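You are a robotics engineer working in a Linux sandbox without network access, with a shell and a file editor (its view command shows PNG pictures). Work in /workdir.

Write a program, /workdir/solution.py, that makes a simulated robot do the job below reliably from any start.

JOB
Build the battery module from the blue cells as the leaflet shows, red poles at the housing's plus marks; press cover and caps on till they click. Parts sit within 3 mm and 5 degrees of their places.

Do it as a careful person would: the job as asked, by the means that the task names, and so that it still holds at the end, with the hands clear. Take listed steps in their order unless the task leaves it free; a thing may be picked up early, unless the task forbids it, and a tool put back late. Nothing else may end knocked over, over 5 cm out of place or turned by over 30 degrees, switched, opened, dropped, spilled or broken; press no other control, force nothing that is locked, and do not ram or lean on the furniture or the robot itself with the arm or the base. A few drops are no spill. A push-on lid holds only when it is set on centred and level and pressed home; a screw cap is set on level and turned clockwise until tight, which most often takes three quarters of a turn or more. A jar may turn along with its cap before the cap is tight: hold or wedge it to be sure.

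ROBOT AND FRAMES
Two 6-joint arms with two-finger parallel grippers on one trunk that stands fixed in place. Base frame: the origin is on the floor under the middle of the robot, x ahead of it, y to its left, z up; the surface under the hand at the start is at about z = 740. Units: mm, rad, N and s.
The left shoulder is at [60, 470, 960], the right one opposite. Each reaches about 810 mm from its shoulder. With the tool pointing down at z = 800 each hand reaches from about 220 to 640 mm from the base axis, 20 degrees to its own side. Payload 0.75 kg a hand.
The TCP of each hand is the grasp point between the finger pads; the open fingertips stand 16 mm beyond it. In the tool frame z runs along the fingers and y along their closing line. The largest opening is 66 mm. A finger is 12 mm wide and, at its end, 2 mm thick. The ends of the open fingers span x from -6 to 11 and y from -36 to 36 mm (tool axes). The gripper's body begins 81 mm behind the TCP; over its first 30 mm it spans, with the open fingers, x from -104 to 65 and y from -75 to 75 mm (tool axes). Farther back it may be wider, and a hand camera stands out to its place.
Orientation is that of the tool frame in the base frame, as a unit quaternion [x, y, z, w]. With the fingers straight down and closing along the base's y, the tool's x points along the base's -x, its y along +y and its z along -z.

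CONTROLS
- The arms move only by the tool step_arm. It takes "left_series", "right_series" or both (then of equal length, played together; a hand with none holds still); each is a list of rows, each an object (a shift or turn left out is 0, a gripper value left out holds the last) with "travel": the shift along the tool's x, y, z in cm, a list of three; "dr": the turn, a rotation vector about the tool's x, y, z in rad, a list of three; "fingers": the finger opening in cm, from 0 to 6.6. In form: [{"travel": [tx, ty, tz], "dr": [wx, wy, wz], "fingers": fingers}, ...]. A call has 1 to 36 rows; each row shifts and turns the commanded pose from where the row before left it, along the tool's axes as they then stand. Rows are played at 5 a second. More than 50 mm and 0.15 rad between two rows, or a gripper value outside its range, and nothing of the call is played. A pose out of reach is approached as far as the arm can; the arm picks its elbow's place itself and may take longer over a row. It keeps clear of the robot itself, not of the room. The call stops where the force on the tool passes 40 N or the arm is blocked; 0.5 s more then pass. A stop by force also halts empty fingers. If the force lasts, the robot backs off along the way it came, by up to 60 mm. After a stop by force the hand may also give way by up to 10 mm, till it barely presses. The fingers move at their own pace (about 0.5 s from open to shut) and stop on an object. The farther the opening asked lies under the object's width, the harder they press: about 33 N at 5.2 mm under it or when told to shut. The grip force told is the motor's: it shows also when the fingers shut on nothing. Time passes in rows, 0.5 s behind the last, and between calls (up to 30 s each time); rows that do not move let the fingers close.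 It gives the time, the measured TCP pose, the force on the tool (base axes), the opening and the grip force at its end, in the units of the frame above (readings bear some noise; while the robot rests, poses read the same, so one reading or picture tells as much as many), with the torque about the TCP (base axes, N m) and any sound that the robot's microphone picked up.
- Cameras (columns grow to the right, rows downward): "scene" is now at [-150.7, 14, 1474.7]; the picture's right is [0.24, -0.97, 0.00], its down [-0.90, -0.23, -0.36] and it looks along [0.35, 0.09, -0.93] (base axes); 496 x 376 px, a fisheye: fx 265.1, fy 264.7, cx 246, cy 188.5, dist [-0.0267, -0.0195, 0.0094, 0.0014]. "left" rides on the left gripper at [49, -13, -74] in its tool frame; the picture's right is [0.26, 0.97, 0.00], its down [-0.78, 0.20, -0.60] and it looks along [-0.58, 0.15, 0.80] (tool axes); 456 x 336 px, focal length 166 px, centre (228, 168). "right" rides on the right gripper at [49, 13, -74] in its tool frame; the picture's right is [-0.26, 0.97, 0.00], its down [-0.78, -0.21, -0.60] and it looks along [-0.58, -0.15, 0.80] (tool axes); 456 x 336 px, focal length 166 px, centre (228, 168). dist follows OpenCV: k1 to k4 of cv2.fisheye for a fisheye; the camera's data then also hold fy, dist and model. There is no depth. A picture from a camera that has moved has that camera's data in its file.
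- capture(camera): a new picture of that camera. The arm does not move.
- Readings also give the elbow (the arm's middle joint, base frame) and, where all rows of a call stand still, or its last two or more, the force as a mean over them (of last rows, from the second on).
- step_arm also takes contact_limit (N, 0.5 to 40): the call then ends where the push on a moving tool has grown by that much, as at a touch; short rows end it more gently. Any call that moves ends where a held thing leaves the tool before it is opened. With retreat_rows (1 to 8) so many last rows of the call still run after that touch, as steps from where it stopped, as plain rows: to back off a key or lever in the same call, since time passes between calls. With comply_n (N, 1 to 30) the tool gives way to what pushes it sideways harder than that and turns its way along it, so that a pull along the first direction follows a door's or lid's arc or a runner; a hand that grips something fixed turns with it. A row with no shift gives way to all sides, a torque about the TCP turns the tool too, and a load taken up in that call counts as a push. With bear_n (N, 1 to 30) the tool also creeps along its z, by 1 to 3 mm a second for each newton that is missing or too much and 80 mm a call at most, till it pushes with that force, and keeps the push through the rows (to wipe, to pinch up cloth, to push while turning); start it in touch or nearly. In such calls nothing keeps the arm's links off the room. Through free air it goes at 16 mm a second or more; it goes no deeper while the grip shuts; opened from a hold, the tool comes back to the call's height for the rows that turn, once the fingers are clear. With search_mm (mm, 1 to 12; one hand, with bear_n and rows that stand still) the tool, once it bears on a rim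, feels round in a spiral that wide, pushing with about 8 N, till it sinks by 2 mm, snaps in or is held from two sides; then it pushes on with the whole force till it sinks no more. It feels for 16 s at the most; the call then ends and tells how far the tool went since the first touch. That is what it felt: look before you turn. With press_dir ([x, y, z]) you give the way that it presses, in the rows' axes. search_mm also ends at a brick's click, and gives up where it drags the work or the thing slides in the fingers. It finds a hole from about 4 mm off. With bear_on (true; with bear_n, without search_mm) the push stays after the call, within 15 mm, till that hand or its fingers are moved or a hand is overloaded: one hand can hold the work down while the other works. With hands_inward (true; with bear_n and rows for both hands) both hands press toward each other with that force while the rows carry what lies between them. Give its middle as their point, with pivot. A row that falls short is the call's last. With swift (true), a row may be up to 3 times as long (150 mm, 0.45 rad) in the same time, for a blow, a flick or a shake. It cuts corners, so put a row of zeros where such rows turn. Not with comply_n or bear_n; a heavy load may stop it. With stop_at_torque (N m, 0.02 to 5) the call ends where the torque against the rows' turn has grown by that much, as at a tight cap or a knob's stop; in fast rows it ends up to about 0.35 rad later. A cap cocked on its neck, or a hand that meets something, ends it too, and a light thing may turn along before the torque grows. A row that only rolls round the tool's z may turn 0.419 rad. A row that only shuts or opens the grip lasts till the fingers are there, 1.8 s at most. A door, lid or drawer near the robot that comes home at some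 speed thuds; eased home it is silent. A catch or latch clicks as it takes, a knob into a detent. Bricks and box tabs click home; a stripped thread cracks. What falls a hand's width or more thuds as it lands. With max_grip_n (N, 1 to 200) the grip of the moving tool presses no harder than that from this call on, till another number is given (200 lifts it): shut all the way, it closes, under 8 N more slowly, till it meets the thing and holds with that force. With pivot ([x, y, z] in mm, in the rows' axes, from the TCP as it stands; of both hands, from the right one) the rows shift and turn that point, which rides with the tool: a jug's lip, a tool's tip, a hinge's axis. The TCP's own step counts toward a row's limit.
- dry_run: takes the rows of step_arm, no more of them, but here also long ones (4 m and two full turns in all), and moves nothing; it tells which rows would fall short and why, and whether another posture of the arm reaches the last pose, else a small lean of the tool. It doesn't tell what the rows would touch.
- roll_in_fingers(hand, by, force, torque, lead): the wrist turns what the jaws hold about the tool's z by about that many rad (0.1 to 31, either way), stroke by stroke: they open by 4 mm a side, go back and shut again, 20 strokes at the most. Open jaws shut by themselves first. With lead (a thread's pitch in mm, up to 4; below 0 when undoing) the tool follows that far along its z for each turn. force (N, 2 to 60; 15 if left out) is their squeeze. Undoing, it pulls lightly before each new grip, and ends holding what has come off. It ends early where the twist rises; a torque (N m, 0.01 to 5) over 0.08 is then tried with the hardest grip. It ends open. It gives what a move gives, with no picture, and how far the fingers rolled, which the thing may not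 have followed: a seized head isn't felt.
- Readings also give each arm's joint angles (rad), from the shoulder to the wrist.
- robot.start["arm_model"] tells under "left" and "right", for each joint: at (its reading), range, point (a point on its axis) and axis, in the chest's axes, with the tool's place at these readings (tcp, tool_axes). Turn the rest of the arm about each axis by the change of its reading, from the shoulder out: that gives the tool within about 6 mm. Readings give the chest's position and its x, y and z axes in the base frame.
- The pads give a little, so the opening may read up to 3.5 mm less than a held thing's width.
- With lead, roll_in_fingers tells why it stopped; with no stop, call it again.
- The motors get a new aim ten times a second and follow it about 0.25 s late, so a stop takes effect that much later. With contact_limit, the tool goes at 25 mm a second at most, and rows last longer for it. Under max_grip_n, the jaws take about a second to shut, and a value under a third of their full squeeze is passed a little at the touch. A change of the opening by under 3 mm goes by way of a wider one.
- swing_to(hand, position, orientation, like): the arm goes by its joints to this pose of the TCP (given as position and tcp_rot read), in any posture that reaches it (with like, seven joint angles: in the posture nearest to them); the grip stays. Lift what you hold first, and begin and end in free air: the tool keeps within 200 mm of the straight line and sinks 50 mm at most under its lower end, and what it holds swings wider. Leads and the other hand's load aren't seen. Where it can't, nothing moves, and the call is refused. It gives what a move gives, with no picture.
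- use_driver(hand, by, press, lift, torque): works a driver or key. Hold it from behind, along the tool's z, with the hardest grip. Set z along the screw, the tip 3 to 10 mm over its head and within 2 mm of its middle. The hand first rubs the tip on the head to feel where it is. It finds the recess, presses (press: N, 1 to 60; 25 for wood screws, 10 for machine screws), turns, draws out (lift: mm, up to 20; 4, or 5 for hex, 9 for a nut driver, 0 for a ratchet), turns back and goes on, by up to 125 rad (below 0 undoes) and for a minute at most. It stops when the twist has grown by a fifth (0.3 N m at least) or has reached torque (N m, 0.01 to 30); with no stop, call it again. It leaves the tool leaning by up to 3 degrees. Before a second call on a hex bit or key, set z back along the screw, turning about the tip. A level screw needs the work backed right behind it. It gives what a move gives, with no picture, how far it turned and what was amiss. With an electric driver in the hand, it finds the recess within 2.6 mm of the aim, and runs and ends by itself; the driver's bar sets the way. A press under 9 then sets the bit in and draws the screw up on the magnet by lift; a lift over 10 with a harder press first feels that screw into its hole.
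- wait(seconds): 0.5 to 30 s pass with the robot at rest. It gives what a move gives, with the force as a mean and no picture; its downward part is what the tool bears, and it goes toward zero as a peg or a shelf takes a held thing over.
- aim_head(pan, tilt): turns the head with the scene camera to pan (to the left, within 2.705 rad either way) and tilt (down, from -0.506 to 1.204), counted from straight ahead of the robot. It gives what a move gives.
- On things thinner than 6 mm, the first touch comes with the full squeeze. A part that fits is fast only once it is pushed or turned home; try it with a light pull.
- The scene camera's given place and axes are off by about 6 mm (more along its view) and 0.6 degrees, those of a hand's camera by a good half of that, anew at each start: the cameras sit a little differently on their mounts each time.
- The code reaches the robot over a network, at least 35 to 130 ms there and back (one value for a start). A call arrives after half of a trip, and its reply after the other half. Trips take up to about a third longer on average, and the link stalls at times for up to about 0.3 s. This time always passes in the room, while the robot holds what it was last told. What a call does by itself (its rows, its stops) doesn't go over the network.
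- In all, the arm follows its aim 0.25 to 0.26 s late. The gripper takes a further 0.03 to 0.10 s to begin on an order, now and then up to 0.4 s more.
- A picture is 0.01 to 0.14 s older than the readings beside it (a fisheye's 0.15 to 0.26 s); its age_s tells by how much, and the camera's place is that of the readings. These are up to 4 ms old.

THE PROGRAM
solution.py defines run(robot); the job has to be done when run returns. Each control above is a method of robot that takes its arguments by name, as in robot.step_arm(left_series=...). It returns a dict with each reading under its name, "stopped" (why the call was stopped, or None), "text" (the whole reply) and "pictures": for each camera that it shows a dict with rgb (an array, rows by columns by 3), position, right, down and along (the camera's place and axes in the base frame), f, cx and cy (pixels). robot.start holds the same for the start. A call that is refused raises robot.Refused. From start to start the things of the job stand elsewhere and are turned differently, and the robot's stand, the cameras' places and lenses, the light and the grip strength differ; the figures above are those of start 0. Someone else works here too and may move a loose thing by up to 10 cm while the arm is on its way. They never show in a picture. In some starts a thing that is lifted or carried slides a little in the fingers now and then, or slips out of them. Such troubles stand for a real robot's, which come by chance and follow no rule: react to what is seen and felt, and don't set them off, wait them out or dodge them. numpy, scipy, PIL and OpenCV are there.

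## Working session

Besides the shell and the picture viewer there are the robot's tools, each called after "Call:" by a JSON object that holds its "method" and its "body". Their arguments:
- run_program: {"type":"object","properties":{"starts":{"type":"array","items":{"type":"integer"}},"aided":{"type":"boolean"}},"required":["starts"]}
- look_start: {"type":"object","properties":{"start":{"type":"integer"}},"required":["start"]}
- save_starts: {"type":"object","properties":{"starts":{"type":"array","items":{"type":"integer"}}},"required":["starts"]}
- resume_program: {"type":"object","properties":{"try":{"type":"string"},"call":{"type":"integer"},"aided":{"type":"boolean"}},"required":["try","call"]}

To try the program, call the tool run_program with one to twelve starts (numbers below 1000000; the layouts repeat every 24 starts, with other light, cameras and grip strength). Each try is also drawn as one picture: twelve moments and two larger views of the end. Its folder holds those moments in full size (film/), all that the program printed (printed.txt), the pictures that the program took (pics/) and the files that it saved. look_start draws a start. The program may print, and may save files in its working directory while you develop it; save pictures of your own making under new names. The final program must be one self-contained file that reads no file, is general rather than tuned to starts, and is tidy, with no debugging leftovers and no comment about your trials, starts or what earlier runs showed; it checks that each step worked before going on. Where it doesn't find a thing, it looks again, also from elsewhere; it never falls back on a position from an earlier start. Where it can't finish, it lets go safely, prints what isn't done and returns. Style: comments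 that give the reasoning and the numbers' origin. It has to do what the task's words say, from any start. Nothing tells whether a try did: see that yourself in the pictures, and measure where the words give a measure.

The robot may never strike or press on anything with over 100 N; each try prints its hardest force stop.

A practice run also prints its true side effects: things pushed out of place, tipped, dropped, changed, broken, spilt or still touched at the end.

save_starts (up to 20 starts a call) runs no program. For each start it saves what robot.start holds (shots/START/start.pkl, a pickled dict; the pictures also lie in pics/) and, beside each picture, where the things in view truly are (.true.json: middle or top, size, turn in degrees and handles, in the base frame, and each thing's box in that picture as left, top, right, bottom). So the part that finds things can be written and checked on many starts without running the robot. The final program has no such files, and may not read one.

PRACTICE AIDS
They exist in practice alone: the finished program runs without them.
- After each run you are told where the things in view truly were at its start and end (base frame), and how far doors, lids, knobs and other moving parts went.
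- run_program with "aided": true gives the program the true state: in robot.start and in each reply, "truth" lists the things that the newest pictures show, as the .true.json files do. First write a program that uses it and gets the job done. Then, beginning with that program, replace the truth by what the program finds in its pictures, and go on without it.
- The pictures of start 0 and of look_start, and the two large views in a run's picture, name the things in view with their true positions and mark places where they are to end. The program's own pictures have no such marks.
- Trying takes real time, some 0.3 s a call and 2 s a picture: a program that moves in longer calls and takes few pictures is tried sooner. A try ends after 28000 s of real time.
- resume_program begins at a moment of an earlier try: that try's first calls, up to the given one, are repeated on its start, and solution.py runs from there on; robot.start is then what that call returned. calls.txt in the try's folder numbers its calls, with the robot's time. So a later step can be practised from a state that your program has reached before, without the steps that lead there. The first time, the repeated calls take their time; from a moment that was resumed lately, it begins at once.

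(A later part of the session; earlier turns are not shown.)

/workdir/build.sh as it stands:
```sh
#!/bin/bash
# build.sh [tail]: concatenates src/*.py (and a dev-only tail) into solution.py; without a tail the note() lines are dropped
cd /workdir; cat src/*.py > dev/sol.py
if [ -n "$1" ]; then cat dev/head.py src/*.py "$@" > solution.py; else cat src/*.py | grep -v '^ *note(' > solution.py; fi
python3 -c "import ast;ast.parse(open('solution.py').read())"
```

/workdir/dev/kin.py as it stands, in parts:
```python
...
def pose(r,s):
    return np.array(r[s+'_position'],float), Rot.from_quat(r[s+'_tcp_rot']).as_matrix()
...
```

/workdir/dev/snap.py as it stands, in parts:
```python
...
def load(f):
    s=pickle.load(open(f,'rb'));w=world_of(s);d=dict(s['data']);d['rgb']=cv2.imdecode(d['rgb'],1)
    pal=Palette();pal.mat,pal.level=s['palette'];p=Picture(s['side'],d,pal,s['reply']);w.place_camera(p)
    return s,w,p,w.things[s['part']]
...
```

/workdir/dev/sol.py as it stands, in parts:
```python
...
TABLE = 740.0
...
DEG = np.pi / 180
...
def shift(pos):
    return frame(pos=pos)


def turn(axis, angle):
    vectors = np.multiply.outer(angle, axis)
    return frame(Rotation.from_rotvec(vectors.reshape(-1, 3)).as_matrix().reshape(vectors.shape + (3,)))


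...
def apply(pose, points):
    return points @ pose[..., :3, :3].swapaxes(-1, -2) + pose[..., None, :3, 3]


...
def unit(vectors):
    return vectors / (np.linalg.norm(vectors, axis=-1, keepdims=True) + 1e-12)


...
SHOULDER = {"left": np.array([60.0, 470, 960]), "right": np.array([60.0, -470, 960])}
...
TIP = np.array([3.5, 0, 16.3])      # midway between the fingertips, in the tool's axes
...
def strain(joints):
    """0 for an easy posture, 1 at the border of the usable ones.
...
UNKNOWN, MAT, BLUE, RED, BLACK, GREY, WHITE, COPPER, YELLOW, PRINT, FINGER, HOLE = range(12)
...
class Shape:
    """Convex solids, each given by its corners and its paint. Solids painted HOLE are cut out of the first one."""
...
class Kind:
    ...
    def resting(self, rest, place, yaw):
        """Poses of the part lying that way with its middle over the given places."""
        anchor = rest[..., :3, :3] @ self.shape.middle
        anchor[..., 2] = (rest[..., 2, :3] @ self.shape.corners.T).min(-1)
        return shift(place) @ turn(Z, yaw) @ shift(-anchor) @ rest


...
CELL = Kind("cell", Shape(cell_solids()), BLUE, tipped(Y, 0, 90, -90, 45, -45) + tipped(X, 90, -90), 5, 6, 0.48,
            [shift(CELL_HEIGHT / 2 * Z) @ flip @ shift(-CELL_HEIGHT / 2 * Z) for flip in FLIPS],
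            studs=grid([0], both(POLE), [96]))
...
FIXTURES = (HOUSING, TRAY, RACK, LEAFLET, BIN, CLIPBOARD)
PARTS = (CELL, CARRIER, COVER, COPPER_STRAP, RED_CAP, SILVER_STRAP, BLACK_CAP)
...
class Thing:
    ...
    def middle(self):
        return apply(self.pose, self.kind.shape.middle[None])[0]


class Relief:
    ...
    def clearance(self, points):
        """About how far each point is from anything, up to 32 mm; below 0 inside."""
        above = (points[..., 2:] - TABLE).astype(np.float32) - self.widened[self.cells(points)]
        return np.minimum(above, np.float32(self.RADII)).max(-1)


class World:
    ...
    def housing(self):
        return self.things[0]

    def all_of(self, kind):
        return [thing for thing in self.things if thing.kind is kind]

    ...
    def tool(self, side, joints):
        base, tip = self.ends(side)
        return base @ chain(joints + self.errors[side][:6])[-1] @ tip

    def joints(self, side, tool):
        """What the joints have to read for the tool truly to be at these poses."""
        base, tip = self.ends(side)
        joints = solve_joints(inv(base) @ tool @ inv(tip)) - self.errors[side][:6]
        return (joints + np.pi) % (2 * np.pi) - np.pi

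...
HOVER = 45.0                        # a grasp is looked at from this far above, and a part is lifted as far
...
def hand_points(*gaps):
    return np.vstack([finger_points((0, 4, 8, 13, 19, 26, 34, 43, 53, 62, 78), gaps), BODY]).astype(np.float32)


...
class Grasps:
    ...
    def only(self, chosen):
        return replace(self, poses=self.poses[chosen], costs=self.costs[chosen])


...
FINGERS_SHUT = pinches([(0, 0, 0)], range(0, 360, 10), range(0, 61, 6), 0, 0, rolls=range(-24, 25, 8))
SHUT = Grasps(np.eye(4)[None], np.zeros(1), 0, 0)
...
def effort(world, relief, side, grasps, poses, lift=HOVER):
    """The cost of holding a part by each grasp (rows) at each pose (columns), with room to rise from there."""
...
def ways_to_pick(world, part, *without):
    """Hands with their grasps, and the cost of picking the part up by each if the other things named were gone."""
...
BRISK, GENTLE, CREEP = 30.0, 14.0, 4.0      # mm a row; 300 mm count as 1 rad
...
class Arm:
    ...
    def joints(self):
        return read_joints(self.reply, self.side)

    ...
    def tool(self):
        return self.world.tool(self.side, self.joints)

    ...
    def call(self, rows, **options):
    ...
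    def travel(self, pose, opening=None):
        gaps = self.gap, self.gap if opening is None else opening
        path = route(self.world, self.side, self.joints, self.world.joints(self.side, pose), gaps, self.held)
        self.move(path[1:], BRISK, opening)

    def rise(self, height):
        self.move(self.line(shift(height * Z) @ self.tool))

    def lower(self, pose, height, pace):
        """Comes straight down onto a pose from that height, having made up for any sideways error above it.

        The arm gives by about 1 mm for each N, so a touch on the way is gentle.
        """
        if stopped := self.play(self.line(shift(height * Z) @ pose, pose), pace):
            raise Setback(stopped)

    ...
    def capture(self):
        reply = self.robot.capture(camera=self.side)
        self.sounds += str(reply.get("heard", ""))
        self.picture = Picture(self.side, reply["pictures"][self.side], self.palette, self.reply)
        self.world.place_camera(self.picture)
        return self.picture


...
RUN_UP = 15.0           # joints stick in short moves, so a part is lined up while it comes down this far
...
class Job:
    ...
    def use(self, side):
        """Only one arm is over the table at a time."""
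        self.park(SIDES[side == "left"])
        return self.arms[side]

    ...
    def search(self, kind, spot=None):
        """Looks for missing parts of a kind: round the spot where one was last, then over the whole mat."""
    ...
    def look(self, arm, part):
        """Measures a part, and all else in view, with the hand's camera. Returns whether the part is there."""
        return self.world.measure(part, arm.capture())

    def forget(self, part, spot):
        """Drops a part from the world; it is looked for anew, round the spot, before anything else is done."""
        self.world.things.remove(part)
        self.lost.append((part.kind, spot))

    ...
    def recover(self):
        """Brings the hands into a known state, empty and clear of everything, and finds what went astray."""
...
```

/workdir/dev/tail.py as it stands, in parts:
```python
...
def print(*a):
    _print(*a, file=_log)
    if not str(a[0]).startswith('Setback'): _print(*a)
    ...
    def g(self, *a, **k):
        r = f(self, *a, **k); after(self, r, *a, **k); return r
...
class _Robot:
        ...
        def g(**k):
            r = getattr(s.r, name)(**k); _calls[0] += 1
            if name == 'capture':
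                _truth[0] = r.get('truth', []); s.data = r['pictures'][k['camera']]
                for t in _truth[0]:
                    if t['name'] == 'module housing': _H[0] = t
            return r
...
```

```bash
cd /workdir && cat src/b_shapes.py; grep -n "class Relief" -A60 src/d_world.py
```

```text
# --------------------------------------------------------------------------------------------------------------- shapes

UNKNOWN, MAT, BLUE, RED, BLACK, GREY, WHITE, COPPER, YELLOW, PRINT, FINGER, HOLE = range(12)
OUTLOOKS = unit(np.array([way for way in grid(*[np.arange(-5, 6, 2)] * 3) if abs(way).max() == 5]))


def disc(x, y, radius, heights, corners=12):
    """A prism that stands in for a cylinder; its corners lie as far outside the circle as its sides lie inside."""
    angles = np.arange(corners) * 2 * np.pi / corners
    radius = radius * 2 / (1 + np.cos(np.pi / corners))
    return np.array([(x + radius * np.cos(a), y + radius * np.sin(a), z) for z in heights for a in angles])


class Shape:
    """Convex solids, each given by its corners and its paint. Solids painted HOLE are cut out of the first one."""

    def __init__(self, solids):
        self.solids = [corners for corners, _ in solids]
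        self.paints = np.array([paint for _, paint in solids])
        edges, planes, triangles = [], [], []
        for corners, paint in solids:
            hull = ConvexHull(corners)
            normals = hull.equations[:, :3]
            for face, (triangle, neighbours) in enumerate(zip(hull.simplices, hull.neighbors)):
                triangles.append((corners[triangle], normals[face], paint))
                edges += [corners[np.delete(triangle, k)] for k, other in enumerate(neighbours)
                          if other > face and normals[face] @ normals[other] < 0.9995]
            planes.append(hull.equations[np.unique(hull.equations.round(4), axis=0, return_index=True)[1]])
        self.edges = np.array(edges)
        self.planes = np.array([np.resize(p, (max(map(len, planes)), 4)) for p in planes], np.float32)
        self.centres = np.array([(c.min(0) + c.max(0)) / 2 for c in self.solids])
        self.radii = np.array([np.linalg.norm(c - m, axis=1).max() for c, m in zip(self.solids, self.centres)])
        self.corners = np.vstack(self.solids)
        self.middle = (self.corners.min(0) + self.corners.max(0)) / 2
        self.radius = np.linalg.norm(self.corners - self.middle, axis=1).max()
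        self.strew_spots(*map(np.array, zip(*triangles)))

    def strew_spots(self, triangles, normals, paints, count=500):
        """Spots spread evenly over the surface, and from which of the OUTLOOKS the shape itself leaves each in view."""
        sides = triangles[:, 1:] - triangles[:, :1]
        areas = np.linalg.norm(np.cross(sides[:, 0], sides[:, 1]), axis=1) / 2
        index = np.arange(count)
        face = np.searchsorted(np.cumsum(areas), (index + 0.5) / count * areas.sum())
        weights = np.outer(index, (0.7549, 0.5698)) % 1        # a low-discrepancy sequence leaves no clumps
        weights = np.where(weights.sum(1, keepdims=True) > 1, 1 - weights, weights)
        spots = triangles[face, 0] + np.einsum("nk,nkc->nc", weights, sides[face])
        in_view = np.array([abs(self.cast(eye, unit(spots - eye))[0] - np.linalg.norm(spots - eye, axis=1)) < 0.05
                            for eye in self.middle + 6 * self.radius * OUTLOOKS])
        outer = in_view.any(0) & (paints[face] != HOLE)
        self.spots, self.normals, self.spot_paints = spots[outer], normals[face[outer]], paints[face[outer]]
        self.in_view, self.spot_area = in_view[:, outer], areas.sum() / count

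    def cast(self, eye, rays):
        """Distance, paint and normal where each unit ray from the eye meets the shape."""
        depth, paint, normal = np.full(len(rays), np.inf), np.zeros(len(rays), int), np.zeros((len(rays), 3))
        towards = self.centres - eye
        along = rays @ towards.T
        ray, solid = np.nonzero((along ** 2 > (towards ** 2).sum(1) - self.radii ** 2) & (along > -self.radii))
        planes, each = self.planes[solid], np.arange(len(ray))
        slope = (planes[..., :3] @ rays[ray, :, None].astype(np.float32))[..., 0]
        slope[np.abs(slope) < 1e-9] = 1e-9
        meet = -(self.planes @ np.append(eye, 1).astype(np.float32))[solid] / slope
        way_in, way_out = np.where(slope < 0, meet, -np.inf).argmax(1), np.where(slope > 0, meet, np.inf).argmin(1)
        enter, leave, facing = meet[each, way_in], meet[each, way_out], planes[each, way_in, :3]
        hit = (enter < leave) & (enter > 0)
        bore = hit & (self.paints[solid] == HOLE)
        if bore.any():
            through = np.full(len(rays), -1)
            through[ray[bore]] = each[bore]
            hole = through[ray]
            cut = (solid == 0) & (hole >= 0) & (enter >= enter[hole]) & (enter < leave[hole])
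            enter[cut], facing[cut] = leave[hole[cut]], -planes[hole[cut], way_out[hole[cut]], :3]
            hit &= (enter < leave) & ~bore
        order = each[hit][np.argsort(-enter[hit])]      # the nearest solid is written last
        met = ray[order]
        depth[met], paint[met], normal[met] = enter[order], self.paints[solid[order]], facing[order]
        return depth, paint, normal


def cast(scene, rays):
    """Like Shape.cast, for a list of (shape, pose seen from the camera)."""
    depth, paint, normal = np.full(len(rays), np.inf), np.zeros(len(rays), int), np.zeros((len(rays), 3))
    for shape, pose in scene:
        middle = pose[:3, :3] @ shape.middle + pose[:3, 3]
        clear = middle @ middle - shape.radius ** 2
        near = np.flatnonzero(rays @ middle > (np.sqrt(clear) if clear > 0 else -np.inf))
        if len(near):
            distance, colour, facing = shape.cast(inv(pose)[:3, 3], rays[near] @ pose[:3, :3])
            front = distance < depth[near]
            near = near[front]
            depth[near], paint[near], normal[near] = distance[front], colour[front], facing[front] @ pose[:3, :3].T
    return depth, paint, normal


# All sizes below were measured on close-up pictures. A part's origin is the middle of its underside; built in, its x
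# runs along the row of cells from the plus end to the minus end, and its -y faces the marks on the housing's front.

PITCH = 30.0
SLOTS = (np.arange(6) - 2.5) * PITCH
POLE = 16.0             # the two rows of studs lie this far from the middle line
END_STUD = 105.0
PEG = 75.0              # the cover clicks onto two pegs of the carrier
FLOOR = 4.0             # of the housing
CELL_HEIGHT = 90.0


def cell_solids():
    solids = [(grid(both(12.45), both(28), (0, 89.7)), BLUE),
              (grid(both(8.4), (-28.1, -27), (67.5, 85.6)), RED),
              (grid((12, 12.55), both(22.2), (34, 64.7)), GREY)]
    for sign, pad, collar in ((-1, RED, GREY), (1, BLACK, COPPER)):
        solids += [(grid(both(12.1), (sign * 4.2, sign * 27.9), (89.5, 90.2)), pad),
                   (disc(0, sign * POLE, 5.6, (90, 94.7)), collar), (disc(0, sign * POLE, 2.4, (94, 101), 8), GREY)]
    return solids


def housing_solids():
    solids = [(grid(both(90), both(32), (0, FLOOR)), BLACK), (grid(both(140), both(54.5), (-6, 0)), GREY)]
    for sign in both(1):
        solids += [(grid(both(118.5), (sign * 30, sign * 32.2), (0, 49)), BLACK),
                   (grid((sign * 90, sign * 118.5), both(29.9), (0, 94)), GREY),
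                   (grid((sign * 118, sign * 132), both(24.6), (0, 16.5)), YELLOW)]
        solids += [(grid((sign * 94, sign * 118), (y * 33, y * 46.3), (0, 17)), YELLOW) for y in both(1)]
    solids += [(grid((x - 0.55, x + 0.55), both(31), (0, 48.8)), BLACK) for x in SLOTS[1:] - PITCH / 2]
    solids += [(disc(x, 30, 12.3, (-32.3, -31))[:, [0, 2, 1]], GREY if slot % 2 else RED)
               for slot, x in enumerate(SLOTS)]
    return solids


def carrier_solids():
    solids = [(grid(both(118.8), both(29.2), (0, 3.8)), WHITE)]
    solids += [(disc(x, y, 6.7, (-0.01, 3.81)), HOLE) for x in SLOTS for y in both(POLE)]
    solids += [(grid(both(length), both(width), (3.5, 3.95)) + (sign * END_STUD, 14, 0), WHITE)     # plus and minus
               for sign, length, width in ((-1, 7, 2), (-1, 2, 7), (1, 7, 2))]
    for sign, mark in ((-1, RED), (1, BLACK)):
        solids += [(disc(sign * END_STUD, 14, 10.6, (3.5, 3.9)), mark),
                   (disc(sign * END_STUD, -POLE, 6.8, (3.5, 4.6)), GREY),
                   (disc(sign * END_STUD, -POLE, 2.4, (4, 18), 8), GREY),
                   (disc(sign * PEG, 0, 2.2, (3.5, 9), 8), WHITE)]
    return solids


def strap_solids(paint):
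    return [(grid(both(22.4), both(6.4), (0, 2)), paint), (grid(both(4.3), both(6.4), (1.9, 10.2)), paint),
            *[(disc(x, 0, 3.3, (-0.01, 2.01)), HOLE) for x in both(PITCH / 2)]]


def cover_solids():
    solids = [(grid(both(83.1), both(29.1), (13.5, 16)), COPPER)]
    for sign in both(1):
        warning = [(sign * x, sign * y, z) for x, y in ((22.7, -18), (57.3, -18), (40, 13.2)) for z in (15, 16.1)]
        solids += [(grid(both(83.1), (sign * 26.6, sign * 29.1), (0, 13.6)), COPPER), (np.array(warning), YELLOW)]
    return solids


def cap_solids(paint):
    return [(disc(0, 0, 7.6, (0, 19.6), 16), paint)]


def tray_solids():
    solids = [(grid(both(114.4), both(114.4), (0, 6)), GREY)]
    for x, y, sign in grid((-85, 0, 85), both(70), both(1)):
        solids += [(grid((x + sign * 14, x + sign * 17), (y - 33, y + 33), (5, 25.7)), GREY),
                   (grid((x - 17, x + 17), (y + sign * 30, y + sign * 33), (5, 25.7)), GREY)]
    return solids


def rack_solids():
    return [(grid(both(90), (36.5, 40.4), (0, 3.5)), GREY),
            *[(grid((x - 4.8, x + 4.8), both(40), (0, 11.5)), GREY) for x in both(90)]]


def leaflet_solids():
    return [(np.array([(x, y, z) for x in both(210) for y, z in ((-94, 0), (54, 266), (96, 0))], float), PRINT)]


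def bin_solids():
    profile = ((65, -98, 0), (75, -117, 45), (75, -117, 68), (75, -65, 125), (75, 117, 125), (68, 113, 0))
    return [(np.array([(sign * x, y, z) for x, y, z in profile for sign in both(1)], float), PRINT)]


def finger_solids(sign):
    """One finger as its camera sees it, in the tool's axes with the jaws shut; the second solid is a generous mask."""
    blade = [(8.5, 0.1, 16.3), (8.5, 0.6, 16.3), (-1.5, 0.1, 16.3), (-1.5, 0.6, 16.3), (-27.5, 7.2, -56),
             (20, 7.2, -56), (17.7, 22.5, -31), (-19, 22.5, -31), (20, 22.5, -56), (-27, 22.5, -56)]
    root = [(x, y, z) for x in (-27, 22) for y, z in ((10, -28), (30, -31), (50, -44), (70, -62), (5, -66))]
    return [(np.array(corners, float) * (1, sign, 1), FINGER) for corners in (blade, root)]


FINGERS = [Shape(finger_solids(sign)) for sign in both(1)]


@dataclass(eq=False)
class Kind:
    name: str
    shape: Shape
    paint: int                                      # what it mostly looks like
    rests: list = field(default_factory=lambda: [np.eye(4)])       # the ways it can lie, the usual ones first
    usual: int = 1                                  # how many of these are usual
    count: int = 1
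    mass: float = 0.0                               # kg, where the arm notices it
    lookalikes: list = ()                           # changes of pose that only small details give away; first, none
    holes: np.ndarray = None                        # where studs pass through it
    studs: np.ndarray = None

    def resting(self, rest, place, yaw):
        """Poses of the part lying that way with its middle over the given places."""
        anchor = rest[..., :3, :3] @ self.shape.middle
        anchor[..., 2] = (rest[..., 2, :3] @ self.shape.corners.T).min(-1)
        return shift(place) @ turn(Z, yaw) @ shift(-anchor) @ rest


def tipped(axis, *degrees):
    return [turn(axis, angle * DEG) for angle in degrees]


FLIPS = tipped(X, 0, 180) + tipped(Y, 180) + tipped(Z, 180)
HOUSING = Kind("housing", Shape(housing_solids()), BLACK)
TRAY = Kind("tray", Shape(tray_solids()), GREY)
RACK = Kind("rack", Shape(rack_solids()), GREY)
LEAFLET = Kind("leaflet", Shape(leaflet_solids()), PRINT)
BIN = Kind("bin", Shape(bin_solids()), PRINT)
CLIPBOARD = Kind("clipboard", Shape([(grid(both(114), both(160), (0, 5)), PRINT)]), PRINT)
CELL = Kind("cell", Shape(cell_solids()), BLUE, tipped(Y, 0, 90, -90, 45, -45) + tipped(X, 90, -90), 5, 6, 0.48,
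            [shift(CELL_HEIGHT / 2 * Z) @ flip @ shift(-CELL_HEIGHT / 2 * Z) for flip in FLIPS],
            studs=grid([0], both(POLE), [96]))
CARRIER = Kind("carrier", Shape(carrier_solids()), WHITE, tipped(X, 0, 163),      # on its back it rests on its studs
               lookalikes=[shift((x, 0, 1.9)) @ flip @ shift(-1.9 * Z) for x in (0, -PITCH, PITCH) for flip in FLIPS],
               holes=grid(SLOTS, both(POLE), [2]),
               studs=np.r_[grid(both(END_STUD), [-POLE], [10]), grid(both(PEG), [0], [8])])
COVER = Kind("cover", Shape(cover_solids()), COPPER, tipped(X, 0, 180), holes=grid(both(PEG), [0], [10]))
STRAP_HOLES = grid(both(PITCH / 2), [0], [1])
STRAP_RESTS = tipped(X, 0, 90) + tipped(Y, 156)     # on its back a strap rests on the hump and one end
COPPER_STRAP = Kind("copper strap", Shape(strap_solids(COPPER)), COPPER, STRAP_RESTS, 1, 5, holes=STRAP_HOLES)
SILVER_STRAP = Kind("silver strap", Shape(strap_solids(GREY)), GREY, STRAP_RESTS, 1, 2, holes=STRAP_HOLES)
RED_CAP = Kind("red cap", Shape(cap_solids(RED)), RED, tipped(X, 0, 90), holes=np.array([10 * Z]))
BLACK_CAP = Kind("black cap", Shape(cap_solids(BLACK)), BLACK, tipped(X, 0, 90), holes=np.array([10 * Z]))
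FIXTURES = (HOUSING, TRAY, RACK, LEAFLET, BIN, CLIPBOARD)
PARTS = (CELL, CARRIER, COVER, COPPER_STRAP, RED_CAP, SILVER_STRAP, BLACK_CAP)
CAPS = (RED_CAP, BLACK_CAP)
SMALL = (COPPER_STRAP, SILVER_STRAP) + CAPS
34:class Relief:
35-    """The height of everything on the table, on a 1 mm grid."""
36-    CORNER, SIZE = np.array([100, -800]), np.array([900, 1600])
37-    RADII = (0, 2, 4, 6, 8, 12, 18, 32)
38-
39-    def __init__(self, things):
40-        self.heights = np.zeros(self.SIZE, np.uint8)
41-        # The robot keeps its hands off its own beam (x < 190, 105 mm high) and shoulders; sizes as dry_run gives them.
42-        self.heights[:90] = 105
43-        self.heights[:50, 230:430] = self.heights[:50, 1170:1370] = 255
44-        for thing in things:
45-            shape = thing.kind.shape
46-            for corners, planes in zip(shape.solids, shape.planes):
47-                self.add_solid(apply(thing.pose, corners), planes @ inv(thing.pose))
48-
49-    def add_solid(self, corners, planes):
50-        low = np.clip(np.floor(corners[:, :2].min(0)).astype(int) - self.CORNER, 0, self.SIZE - 1)
51-        high = np.clip(np.ceil(corners[:, :2].max(0)).astype(int) - self.CORNER + 1, low + 1, self.SIZE)
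52-        patch = self.heights[low[0]:high[0], low[1]:high[1]]
53-        mask = np.zeros_like(patch)
54-        outline = cv2.convexHull(np.round(corners[:, :2] - self.CORNER - low)[:, ::-1].astype(np.int32))
55-        cv2.fillConvexPoly(mask, outline, 1)
56-        x, y = np.ogrid[low[0]:high[0], low[1]:high[1]]
57-        top = np.full(patch.shape, corners[:, 2].max())
58-        for a, b, c, d in planes[planes[:, 2] > 0.25]:
59-            top = np.minimum(top, -(a * (x + self.CORNER[0]) + b * (y + self.CORNER[1]) + d) / c)
60-        np.maximum(patch, np.clip(top - TABLE + 0.5, 0, 255).astype(np.uint8) * mask, out=patch)
61-
62-    def cells(self, points):
63-        index = np.clip(points[..., :2] + (0.5 - self.CORNER), 0, self.SIZE - 1).astype(int)
64-        return index[..., 0], index[..., 1]
65-
66-    def height(self, points, within=0):
67-        return TABLE + (self.widened[..., self.RADII.index(within)] if within else self.heights)[self.cells(points)]
68-
69-    @cached_property
70-    def widened(self):
71-        """The greatest height within each of RADII."""
72-        layers = [self.heights]
73-        for step in np.diff(self.RADII):
74-            circle = np.hypot(*np.mgrid[-step:step + 1, -step:step + 1]) < step + 0.3
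75-            layers.append(cv2.dilate(layers[-1], np.uint8(circle)))
76-        return np.stack(layers, -1)
77-
78-    def clearance(self, points):
79-        """About how far each point is from anything, up to 32 mm; below 0 inside."""
80-        above = (points[..., 2:] - TABLE).astype(np.float32) - self.widened[self.cells(points)]
81-        return np.minimum(above, np.float32(self.RADII)).max(-1)
82-
83-
84-class World:
85-    """The things on the table and the errors of arms and cameras, with their joint covariance."""
86-
87-    def __init__(self):
88-        self.things, self.mat = [], None
89-        self.mishaps = []       # tool poses at which something went wrong
90-        self.mirages = []       # places where a part seemed to lie but could not be picked up
91-        self.mounts = dict(MOUNTS)
92-        self.errors = {camera: np.zeros(len(slots)) for camera, slots in CAMERA_SLOTS.items()}
93-        self.seen_at = {side: np.zeros(6) for side in SIDES}
94-        self.covariance = np.zeros((54 + 6 * MOST_THINGS,) * 2)
```

```bash
cd /workdir/dev && cat > t51.py <<'EOF'
from snap import *
import sys,time
def case(start):
    f=sorted(glob.glob(f'/workdir/runs/028_start{start}/snap*.pkl'))[-1]
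    s,w,p,c=load(f)
    cells=w.all_of(CELL)
    if start==289:
        c=[t for t in cells if t.hand][0];c.hand=None
        H=w.housing.pose
        c.pose=CELL.resting(turn(Y,np.pi/2),(622,44,TABLE),(39-90)*DEG)
    else:
        c=min(cells,key=lambda t:t.middle[2])
    for t in cells:
        if t is not c: t.built_in=True
    return w,c
def detail(w,c,side,g):
    relief=w.relief(c);tools=c.pose@g.poses
    j=w.joints(side,tools);hard=np.maximum(strain(j),strain(w.joints(side,shift(HOVER*Z)@tools)))
    points=hand_points(g.width,g.opening);back=TIP[2]-points[:,2];needed,wanted=0.04*back-1,5+.15*back
    room=relief.clearance(apply(tools.astype(np.float32),points));tight=np.clip((wanted-room)/(wanted-needed),0,2)
    k=tight[0].argmax()
    return f"{side} w{g.width} hard {hard[0]:.2f} (grasp {strain(j)[0]:.2f}) j {j[0].round(2)} worst {tight.max():.2f} room {room[0,k]:.1f} pt {points[k].round()} at {apply(tools,points)[0,k].round()} lean {np.degrees(np.arccos(-tools[0,2,2])):.0f} roll {tools[0,2,1]:.2f}"
if __name__=='__main__':
  for start in (289,298,293,290):
    w,c=case(start)
    holds,costs=ways_to_pick(w,c)
    rows=[(side,g.only([k])) for side,g in holds for k in range(len(g.poses))]
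    print(start,c.middle,c.pose[:3,2].round(2))
    for i in np.argsort(costs)[:4]: print('  ',round(costs[i],1),detail(w,c,*rows[i]))
EOF
python3 t51.py
```

```text
289 [622.   44.  752.5] [ 0.6 -0.8  0. ]
   8.6 left w57 hard 0.68 (grasp 0.68) j [-0.5  1.2  0.7 -0.4  0.8  0.5] worst 0.76 room 8.0 pt [ 17. -75. -98.] at [516.  74. 850.] lean 31 roll -0.12
   8.7 left w57 hard 0.66 (grasp 0.66) j [-0.6  1.2  0.7 -0.3  0.8  0.3] worst 0.76 room 8.0 pt [ 17. -75. -98.] at [518.  59. 851.] lean 30 roll -0.12
   11.8 left w57 hard 0.51 (grasp 0.51) j [-0.5  1.2  0.8 -0.9  0.4  1. ] worst 0.87 room 6.0 pt [ 17. -75. -98.] at [521.  63. 822.] lean 50 roll -0.12
   12.7 left w57 hard 0.77 (grasp 0.77) j [-0.6  1.1  0.9 -0.8  0.3  0.7] worst 0.87 room 6.0 pt [ 17. -75. -98.] at [520.  46. 823.] lean 50 roll -0.12
298 [645.9   7.5 756.1] [ 0.7  0.7 -0.1]
   160.9 right w57 hard 1.31 (grasp 1.31) j [ 0.7  1.2  0.9  0.6  0.1 -0.5] worst 2.00 room -31.8 pt [ 25.  50. -27.] at [575.  10. 763.] lean 56 roll 0.06
   162.3 right w57 hard 1.32 (grasp 1.32) j [0.7 1.2 0.9 0.9 0.1 2.4] worst 2.00 room -31.8 pt [-18. -50. -27.] at [575.  10. 763.] lean 56 roll -0.06
   162.6 right w57 hard 1.31 (grasp 1.19) j [ 0.7  1.2  1.  -2.7  0.2  2.8] worst 2.00 room -39.7 pt [ 25.  54. -27.] at [575.  24. 755.] lean 65 roll 0.05
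   165.5 right w57 hard 1.35 (grasp 1.35) j [ 0.7  1.2  0.9 -0.7  0.1  0.6] worst 2.00 room -43.9 pt [ 25.  50. -27.] at [575.   9. 751.] lean 56 roll -0.19
293 [433.8 -21.  775.3] [-0.  1. -0.]
   153.3 left w31 hard 1.30 (grasp 1.30) j [-0.6  1.2  1.4 -2.2  1.4  3. ] worst 2.00 room -49.1 pt [-2. 29. 16.] at [459.   1. 791.] lean 99 roll 0.34
   153.5 left w31 hard 1.31 (grasp 1.31) j [-0.6  1.2  1.4 -2.3  1.4  2.5] worst 2.00 room -16.4 pt [-2. 16. 16.] at [450. -24. 779.] lean 100 roll -0.17
   153.7 left w31 hard 1.31 (grasp 1.31) j [-0.6  1.2  1.4 -2.3  1.4 -0.6] worst 2.00 room -74.4 pt [ -2. -29.  16.] at [461.  -1. 766.] lean 100 roll 0.17
   155.6 left w31 hard 1.32 (grasp 1.32) j [-0.7  1.2  1.4 -2.4  1.4 -0.4] worst 2.00 room -24.4 pt [ -2. -16.  16.] at [449. -23. 771.] lean 100 roll 0.00
290 [746.2 182.6 752.8] [-0.7 -0.7 -0. ]
   285.1 left w57 hard 2.51 (grasp 2.51) j [-0.4  1.4  0.2 -0.   1.6 -1.2] worst 0.32 room 32.0 pt [  36.    0. -235.] at [ 727.  180. 1000.] lean 3 roll -0.05
   285.2 left w57 hard 2.51 (grasp 2.51) j [-0.4  1.4  0.2 -0.   1.6 -1.2] worst 0.98 room 4.0 pt [ 17. -75. -98.] at [788. 125. 867.] lean 3 roll -0.05
   285.2 left w57 hard 2.51 (grasp 2.51) j [-0.4  1.4  0.2 -0.   1.6 -1.2] worst 2.00 room -93.1 pt [ 25. -50. -27.] at [753. 119. 794.] lean 3 roll -0.05
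   285.3 left w57 hard 2.51 (grasp 2.51) j [-0.4  1.4  0.2 -0.1  1.6  2. ] worst 0.55 room 12.0 pt [-17.  75. -98.] at [797. 135. 867.] lean 3 roll 0.05
```

```bash
cd /workdir && for s in 290 289 298 293; do echo "== $s"; grep -E "Setback|SEARCHED|PUSH|LEG|END" runs/028_start$s/trace.txt | awk '/STAGED/{n++} n>=1' | cut -c1-170 | awk '/STAGED/{n++; k=0} {k++} (n>=2 && k<=9) || (n==1 && k<=2)'; done; grep -n "PUSH" runs/028_start290/trace.txt | head -3
```

```text
== 290
Setback: STAGED DROP cell [ 13. 136. 131.]
SEARCHED cell [504.5 104.5   0. ] -> [([419.0, 442.0, 752.0], np.float64(-0.0)), ([652.0, 335.0, 752.0], np.float64(0.0)), ([647.0, 230.0, 790.0], np.float64(1.0)), ([545
Setback: STAGED DROP cell [ 97. 346.  80.]
SEARCHED cell [580.1 326.    0. ] -> [([641.0, 156.0, 752.0], np.float64(-0.02)), ([747.0, 182.0, 754.0], np.float64(-0.04)), ([613.0, 361.0, 763.0], np.float64(-0.08))] 
 LEG cell [613. 361. 763.] up-0.08 left cost 8.6 home False stop [393.  25.] rough False w56 lean 58
 LEG cell [395.  26. 791.] up1.00 right cost 3.7 home True stop None rough False w56 lean 30
Setback: something is in the way of the right hand
 LEG cell [ 585. -340.  792.] up1.00 right cost 3.6 home True stop None rough False w56 lean 32
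 LEG cell [641. 156. 752.] up-0.01 left cost 24.3 home False stop [335.  28.] rough True w57 lean 20
 LEG cell [345.  79. 755.] up0.03 left cost 8.0 home False stop [378. 102.] rough False w56 lean 43
 LEG cell [378. 103. 791.] up1.00 right cost 2.8 home True stop None rough False w56 lean 22
== 289
Setback: STAGED DROP cell [  8.  35. 151.]
SEARCHED cell [494.1  82.1   0. ] -> [([429.0, 532.0, 752.0], np.float64(0.01)), ([646.0, 301.0, 790.0], np.float64(1.0)), ([651.0, 405.0, 791.0], np.float64(1.0)), ([395
Setback: STAGED DROP cell [127. -15. 228.]
SEARCHED cell [613.4 126.9   0. ] -> [([622.0, 45.0, 756.0], np.float64(-0.2))]  true [  5. 138.   7.] yaw 39 tilt 90 err [ 0.8 -0.1  3. ]
 PUSH cell [621.8  44.5 755.5] 165.38 327.38
 LEG cell [622.  45. 756.] up-0.20 left cost inf home False stop [622. 132.] rough False w56 lean 26
Setback: the cell can't be reached
SEARCHED cell [621.8  44.5 755.5] -> [([620.0, 43.0, 754.0], np.float64(-0.16))]  true [  5. 138.   7.] yaw 39 tilt 90 err [ 2.5 -1.7  1.2]
 PUSH cell [620.2  42.9 753.7] 172.33 427.72
 LEG cell [620.  43. 754.] up-0.16 left cost inf home False stop [667. 442.] rough False w56 lean 25
Setback: the cell can't be reached
== 298
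Setback: STAGED DROP cover [  64. -255.   81.]
SEARCHED cover [ 570.9 -240.9    0. ] -> [([612.0, -246.0, 748.0], np.float64(1.0))]  true [249.  65.   5.] yaw -89 tilt 2 err [ 0.8  0.9 -2.5]
Setback: STAGED DROP cell [107. 150. 146.]
SEARCHED cell [613.8 179.7   0. ] -> [([696.0, 196.0, 752.0], np.float64(-0.03)), ([692.0, 301.0, 791.0], np.float64(1.0)), ([436.0, 255.0, 796.0], np.float64(1.0)), ([52
 LEG cell [436. 255. 796.] up1.00 left cost 2.1 home True stop None rough False w56 lean 38
Setback: stopped in row 7 (left hand): the held thing left the tool; the commanded pose is now the measured one
SEARCHED cell [437.3 265.6   0. ] -> [([696.0, 196.0, 752.0], np.float64(-0.03)), ([692.0, 301.0, 791.0], np.float64(1.0)), ([523.0, 301.0, 796.0], np.float64(1.0)), ([64
 LEG cell [523. 301. 796.] up1.00 left cost 2.3 home True stop None rough False w56 lean 38
 LEG cell [436. 258. 796.] up1.00 left cost 5.4 home False stop [450.  86.] rough False w56 lean 1
 LEG cell [450.  86. 790.] up1.00 right cost 1.9 home True stop None rough False w56 lean 38
 LEG cell [692. 301. 791.] up1.00 left cost 4.3 home True stop None rough False w56 lean 38
Setback: STAGED DROP cell [-80.  52. 101.]
SEARCHED cell [464.4  63.9   0. ] -> [([696.0, 196.0, 752.0], np.float64(-0.03)), ([646.0, 7.0, 756.0], np.float64(-0.08)), ([339.0, 82.0, 757.0], np.float64(-0.17))]  tr
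 LEG cell [696. 196. 752.] up-0.03 left cost 31.3 home False stop None rough True w57 lean 30
Setback: the cell is not where it was
SEARCHED cell [673.5 195.  764.9] -> [([646.0, 7.0, 756.0], np.float64(-0.07)), ([342.0, 84.0, 756.0], np.float64(-0.03)), ([717.0, 287.0, 756.0], np.float64(-0.02))]  tr
 LEG cell [342.  84. 756.] up-0.03 left cost 9.3 home False stop [473. 448.] rough False w56 lean 37
 LEG cell [472. 449. 791.] up1.00 left cost 3.9 home True stop None rough False w56 lean 39
 LEG cell [718. 288. 750.] up-0.06 left cost 26.0 home False stop [ 379. -115.] rough True w57 lean 26
 LEG cell [ 412. -152.  754.] up-0.04 right cost 9.7 home False stop [ 526. -292.] rough False w56 lean 54
== 293
Setback: STAGED DROP cell [ 47. 112. 141.]
SEARCHED cell [530.   66.9   0. ] -> [([553.0, 423.0, 752.0], np.float64(-0.01)), ([645.0, 161.0, 790.0], np.float64(1.0)), ([337.0, 0.0, 790.0], np.float64(1.0)), ([570.
416: PUSH cell [746.2 182.6 752.8] 285.14 7.32
441: PUSH cell [792.4 229.8 755. ] 187.66 411.42
452: PUSH cell [793.5 228.9 753.8] 223.13 inf
```

```bash
cd /workdir && ls dev/tail* dev/head.py; cat dev/head.py; for f in dev/tail_push*.py; do echo "## $f"; cat $f; done; sed -n 395,442p runs/028_start290/trace.txt | grep -v "miss \[" | cut -c1-200
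```

```text
dev/head.py
dev/tail.py
dev/tail_drop.py
dev/tail_drop2.py
import os; os.environ["OMP_NUM_THREADS"]=os.environ["OPENBLAS_NUM_THREADS"]="1"
## dev/tail_push*.py
    look#56 cell held=True ok=True pres 1.71 agree 0.80 d [ 1.3  0.2 -0.1] [-0.2 -0.2  0.4] true [-148. -117.   89.] yaw -40 tilt 0 err [0.1 0.5 0.7]
    call#257 t670 r n15  gap57.6 F[17 14 -2]  
    look#57 cell held=True ok=True pres 1.10 agree 0.57 d [ 0.5  0.7 -2.2] [ 0.3 -0.4  0.3] true [ 16.   2. 163.] yaw -1 tilt 1 err [ 0.4 -0.1  0. ]
    call#259 t672 r n7  gap57.6 F[-2 -2  0]  
    look#58 cell held=True ok=True pres 1.08 agree 0.74 d [ 1.2  0.1 -0.8] [ 0.1 -1.1 -0.4] true [ 15.   0. 114.] yaw -1 tilt 1 err [ 0.1 -0.6  0.1]
    call#261 t675 r n11  gap57.6 F[ 0 -1  1]  
   down [0.2 1.1 1.7]
    call#262 t677 r n6  gap57.6 F[2 2 3]  
   down [ 0.3  0.3 -0.3]
    look#59 cell held=True ok=True pres 1.21 agree 0.77 d [-1.2  0.1 -0.4] [ 0.   0.8 -0.1] true [14.  0. 55.] yaw 0 tilt 1 err [ 0.6 -0.3 -0.3]
   held misfit 0.28
    call#264 t679 r n2  gap66.0 F[1 1 1]  
    call#265 t681 r n7  gap66.0 F[ 2  2 -5]  
    look#60 cell held=False ok=True pres 0.48 agree 0.66 d [-1.8  0.3  0.3] [ 0.5  0.8 -0.5] true [14.  1. 55.] yaw 0 tilt 0 err [ 1.8 -1.2  0. ]
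   misfit 0.22 [-2.3  0.7  0.6]
 PUSH cell [746.2 182.6 752.8] 285.14 7.32
    call#267 t690 r n29  gap66.0 F[ 4 -2  4]  
    call#268 t697 l n30  gap0.0 F[-14   8   4]  
    call#270 t699 l n9  gap0.0 F[-13   7   5]  
    call#271 t701 l n5  gap0.0 F[ 5 -5 -5]  
    call#272 t703 l n8  gap0.0 F[-6  0  4]  
    call#273 t705 l n8  gap0.0 F[-15   4   5]  
    call#274 t707 l n8  gap0.0 F[-16   1   8]  
    call#275 t709 l n7  gap0.0 F[16 -4 -6]  
    call#276 t712 l n9  gap66.0 F[14 -4 -2]  
    call#278 t719 l n31  gap66.0 F[16 -2 -3]  
    call#280 t723 l n20  gap66.0 F[-14   2   0]  
    call#281 t728 l n20  gap66.0 F[0 0 2]  
SEARCHED cell [791.5 258.9 758.7] -> [([792.0, 230.0, 755.0], np.float64(-0.01))]  true [-270.  297.    7.] yaw -72 tilt 90 err [-1.2 -0.2  3.2]
 PUSH cell [792.4 229.8 755. ] 187.66 411.42
 LEG cell [792. 230. 755.] up-0.01 left cost inf home False stop [428.  49.] rough False w56 lean 16cat: 'dev/tail_push*.py': No such file or directory
```

```bash
cd /workdir && grep -n "look#6[0-9]" runs/028_start293/trace.txt | cut -c1-120; grep -n -B3 -A3 "look#63" runs/028_start293/trace.txt | grep -v "miss \[" | cut -c1-140; sed -n 264,268p runs/028_start290/calls.txt | cut -c1-200; sed -n 84,180p src/d_world.py
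```

```text
428:    look#60 cell held=True ok=True pres 1.04 agree 0.82 d [ 0.3  0.3 -0.3] [ 0.3 -0.2 -0.2] true [ 16.   1. 169.] ya
431:    look#61 cell held=True ok=True pres 1.08 agree 0.82 d [ 0.7  0.1 -0.2] [ 0.  -0.5  0.1] true [ 14.   0. 115.] ya
439:    look#62 cell held=True ok=True pres 0.97 agree 0.65 d [-0.6 -0.1 -2.4] [-0.   0.3 -0.7] true [15.  1. 55.] yaw -
444:    look#63 cell held=False ok=True pres 0.77 agree 0.71 d [-0.3 -1.7  0.2] [-1.3  0.2  0.6] true [15.  1. 55.] yaw 
441-    call#298 t760 r n2  gap65.9 F[-3 -2 -4]  
442-    call#299 t763 r n7  gap65.9 F[ 1  0 -5]  
444:    look#63 cell held=False ok=True pres 0.77 agree 0.71 d [-0.3 -1.7  0.2] [-1.3  0.2  0.6] true [15.  1. 55.] yaw 0 tilt 0 err [-0.6  
445-   misfit 0.71 [ 0.7 -2.2  1.8]
446- PUSH cell [433.8 -21.  775.5] 153.82 152.57
447- LEG cell [434. -21. 775.] up-0.00 left cost inf home False stop [385.  17.] rough False w56 lean 90
264 679.1 s step_arm
265 681.0 s step_arm
266 681.0 s capture
267 690.2 s step_arm
268 696.8 s step_arm
class World:
    """The things on the table and the errors of arms and cameras, with their joint covariance."""

    def __init__(self):
        self.things, self.mat = [], None
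        self.mishaps = []       # tool poses at which something went wrong
        self.mirages = []       # places where a part seemed to lie but could not be picked up
        self.mounts = dict(MOUNTS)
        self.errors = {camera: np.zeros(len(slots)) for camera, slots in CAMERA_SLOTS.items()}
        self.seen_at = {side: np.zeros(6) for side in SIDES}
        self.covariance = np.zeros((54 + 6 * MOST_THINGS,) * 2)
        self.rng = np.random.default_rng(0)
        self.doubt_cameras()

    # ---- bookkeeping

    def reset(self, slots, doubt):
        self.covariance[slots], self.covariance[:, slots] = 0, 0
        self.covariance[slots, slots] = doubt ** 2

    def doubt_cameras(self, share=1):
        for camera, slots in CAMERA_SLOTS.items():
            self.reset(slots, CAMERA_DOUBT[camera] * (share if camera in SIDES else 1))

    def doubt(self, thing, doubt, afresh=True):
        """Sets or widens the uncertainty of a thing; doubt is about its middle, in the axes its pose is given in."""
        if afresh:
            self.reset(thing.slots, np.zeros(6))
        carry = adjoint(inv(thing.pose) @ shift(thing.middle)) * doubt
        self.covariance[np.ix_(thing.slots, thing.slots)] += carry @ carry.T

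    def doubt_loose(self, thing):
        """The uncertainty of a thing just found. One that lies flat on the mat has its height and tilt from the mat."""
        flat = (thing.kind in FIXTURES or thing.kind not in (CELL, CARRIER) and thing.pose[2, 2] > 0.99999
                and abs(thing.pose[2, 3] - TABLE) < 0.1)
        self.doubt(thing, spread((6, 6, 0.2), (0.1, 0.1, 6)) if flat else spread(4, 5))

    def add(self, kind, pose):
        taken = {thing.slots[0] for thing in self.things}
        first = next(slot for slot in range(54, len(self.covariance), 6) if slot not in taken)
        thing = Thing(kind, pose, np.arange(first, first + 6))
        self.things.append(thing)
        self.doubt_loose(thing)
        return thing

    def update(self, rows, misses, doubt):
        gain = self.covariance @ rows.T @ np.linalg.inv(rows @ self.covariance @ rows.T + np.diag(doubt ** 2))
        self.covariance -= gain @ rows @ self.covariance
        self.correct(gain @ misses)

    def tie(self, thing, base, pose, doubt):
        """An update of the filter from knowing that a thing rests on another one at about this pose."""
        rows = np.zeros((6, len(self.covariance)))
        rows[:, thing.slots], rows[:, base.slots] = np.eye(6), -adjoint(inv(thing.pose) @ base.pose)
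        self.update(rows, untwist(inv(thing.pose) @ pose), doubt)

    def settle(self, part):
        """Likewise from knowing that a part with nothing else under it touches the mat with its lowest corner."""
        shape, up = part.kind.shape, part.pose[2, :3]
        lowest = shape.corners[(shape.corners @ up).argmin()]
        height = lowest @ up + part.pose[2, 3] - TABLE
        if 1 < abs(height) < 10 and (self.relief(part).height(apply(part.pose, shape.spots)) == TABLE).all():
            rows = np.zeros((1, len(self.covariance)))
            rows[0, part.slots] = np.r_[up, np.cross(lowest, up)]
            self.update(rows, [-height], np.array([0.7]))

    def correct(self, change):
        for camera, slots in CAMERA_SLOTS.items():
            self.errors[camera] = self.errors[camera] + change[slots]
        for thing in self.things:
            thing.pose = thing.pose @ twist(change[thing.slots])

    def saved(self):
        return deepcopy(([thing.pose for thing in self.things], self.errors, self.seen_at, self.covariance))

    def restore(self, saved):
        poses, self.errors, self.seen_at, self.covariance = deepcopy(saved)
        for thing, pose in zip(self.things, poses):
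            thing.pose = pose

    @property
    def housing(self):
        return self.things[0]

    def all_of(self, kind):
        return [thing for thing in self.things if thing.kind is kind]

    def relief(self, *without):
        return Relief([thing for thing in self.things if not thing.hand and thing not in without])

    # ---- the arms as they truly are

    def ends(self, side):
        errors = self.errors[side]
        return shift(SHOULDER[side]) @ twist(errors[6:12]), twist(errors[12:18] + errors[18:])

    def tool(self, side, joints):
```

```bash
cd /workdir && cat > dev/tail_drag.py <<'EOF'
# dev only: drag experiment from a snapshot
def _load(job, f):
    s = pickle.load(open(f, 'rb')); w = job.world; K = {k.name: k for k in FIXTURES + PARTS}
    w.things = [Thing(K[n], p, sl, h, b) for n, p, sl, h, b in s['things']]; w.errors = {k: v.copy() for k, v in s['errors'].items()}
    w.mounts = dict(s['mounts']); w.seen_at = dict(s['seen_at']); w.covariance = s['cov'].copy(); w.mat = Shape([(s['mat'], MAT)])
    for arm in job.arms.values(): arm.palette.mat, arm.palette.level = s['palette']
def _run(robot):
    job = Job(robot); w = job.world
    start = int(re.search(r'start(\d+)', os.getcwd()).group(1))
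    _load(job, {290: '/workdir/runs/028_start290/snap060.pkl', 293: '/workdir/runs/028_start293/snap063.pkl'}[start])
    c = min(w.all_of(CELL), key=lambda t: t.middle[2])
    spots = apply(c.pose, CELL.shape.spots); top = spots[spots[:, 2] > spots[:, 2].max() - 3]
    top = top[np.linalg.norm((top - c.middle)[:, :2], axis=1) < 22] if start == 290 else top[np.abs(top[:,0]-c.middle[0])<5]
    tools = shift(w.rng.choice(top, 5000) + 2 * Z) @ w.rng.choice(FINGERS_SHUT.poses, 5000)
    way = 70 * unit((SHOULDER['left'] - c.middle) * (1, 1, 0)) if start == 290 else np.array([-50., 0, 0])
    cost = effort(w, w.relief(), 'left', SHUT, tools)[0] + effort(w, w.relief(c), 'left', SHUT, shift(way) @ tools)[0]
    t = tools[cost.argmin()]; print('cost', cost.min(), t[:3, 3], np.degrees(np.arccos(-t[2, 2])))
    arm = job.use('left'); arm.travel(shift(HOVER * Z) @ t, 0); job.look(arm, c)
    arm.lower(shift(-3 * Z) @ t, HOVER - RUN_UP, 2 * CREEP); job.look(arm, c)
    rot = arm.tool[:3, :3]; print('before', arm.tool[:3, 3])
    arm.call([{}] * 3 + [{'travel': (way @ rot / 150).tolist()}] * 15, bear_n=8, press_dir=(-rot[2]).tolist())
    print('after', arm.tool[:3, 3], arm.reply['text'][:300]); arm.capture()
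    arm.rise(HOVER); job.forget(c, c.middle + way); job.recover()
EOF
./build.sh dev/tail.py dev/tail_drag.py
```

```text
(no output)
```

Call:
{"method": "resume_program", "body": {"try": "028_start290", "call": 266, "aided": true}}

```text
start 290: the program ran to its end; ended at 725 s after 16 calls; force stops 0; side effects: none; picture: runs/029_start290/film.png
truly, at the start (base frame, mm): blue cell middle [395.0, 170.0, 797.0], turned -90.0 degrees; blue cell middle [395.0, 255.0, 797.0], turned -90.0 degrees; blue cell middle [409.0, 434.0, 753.0], turned 72.0 degrees; blue cell middle [637.0, 221.0, 791.0], turned 44.0 degrees; blue cell middle [535.0, 255.0, 797.0], turned 90.0 degrees; blue cell middle [642.0, 327.0, 753.0], turned 16.0 degrees; busbar carrier middle [346.0, -142.0, 751.0], turned -92.0 degrees; copper strap middle [345.0, -441.0, 745.0], turned 105.0 degrees; copper strap middle [555.0, -190.0, 745.0], turned 67.0 degrees; copper strap middle [634.0, -376.0, 745.0], turned 76.0 degrees; copper strap middle [387.0, -165.0, 745.0], turned -170.0 degrees; copper strap middle [339.0, -12.0, 745.0], turned 49.0 degrees; silver strap middle [480.0, -206.0, 745.0], turned -159.0 degrees; silver strap middle [391.0, -103.0, 745.0], turned -67.0 degrees; busbar cover middle [490.0, -377.0, 748.0], turned -79.0 degrees; red pole cap middle [276.0, -231.0, 750.0], turned -84.0 degrees
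truly, at the end (base frame, mm): blue cell middle [486.0, 25.0, 801.0], turned -90.0 degrees; blue cell middle [736.0, 173.0, 753.0], turned -132.0 degrees; blue cell middle [485.0, -35.0, 801.0], turned -90.0 degrees; blue cell middle [486.0, -64.0, 801.0], turned 90.0 degrees; blue cell middle [485.0, -94.0, 801.0], turned -90.0 degrees; blue cell middle [485.0, -4.0, 801.0], turned 90.0 degrees; busbar carrier middle [346.0, -142.0, 751.0], turned -92.0 degrees; copper strap middle [345.0, -441.0, 745.0], turned 105.0 degrees; silver strap middle [480.0, -206.0, 745.0], turned -159.0 degrees; busbar cover middle [490.0, -377.0, 748.0], turned -79.0 degrees; black pole cap middle [596.0, -208.0, 750.0], turned -33.0 degrees; module housing middle [485.0, -50.0, 793.0], turned -90.0 degrees; module leaflet middle [757.0, -101.0, 873.0], turned -91.0 degrees; clipboard middle [845.0, 470.0, 749.0], turned -4.0 degrees
cost 1.8818760563388577 [721.  190.9 783.4] 48.500105182585784
before [723.2 190.  784.2]
after [669.3 211.4 759. ] time_s: 701.5
left_position: [665.5, 201.1, 762.0]
left_tcp_rot: [0.29, 0.851, -0.219, 0.378]
left_ft_force: [14.2, -6.3, 7.6]
left_moment: [-0.11, -0.11, -0.09]
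left_finger_gap: 0.0
left_grip_force: 17.0
left_joint angles: [0.291, 1.012, 0.0, 1.213, 1.368, 0.442, -1.524]
left_elbow: [333.9, 388.0,
```

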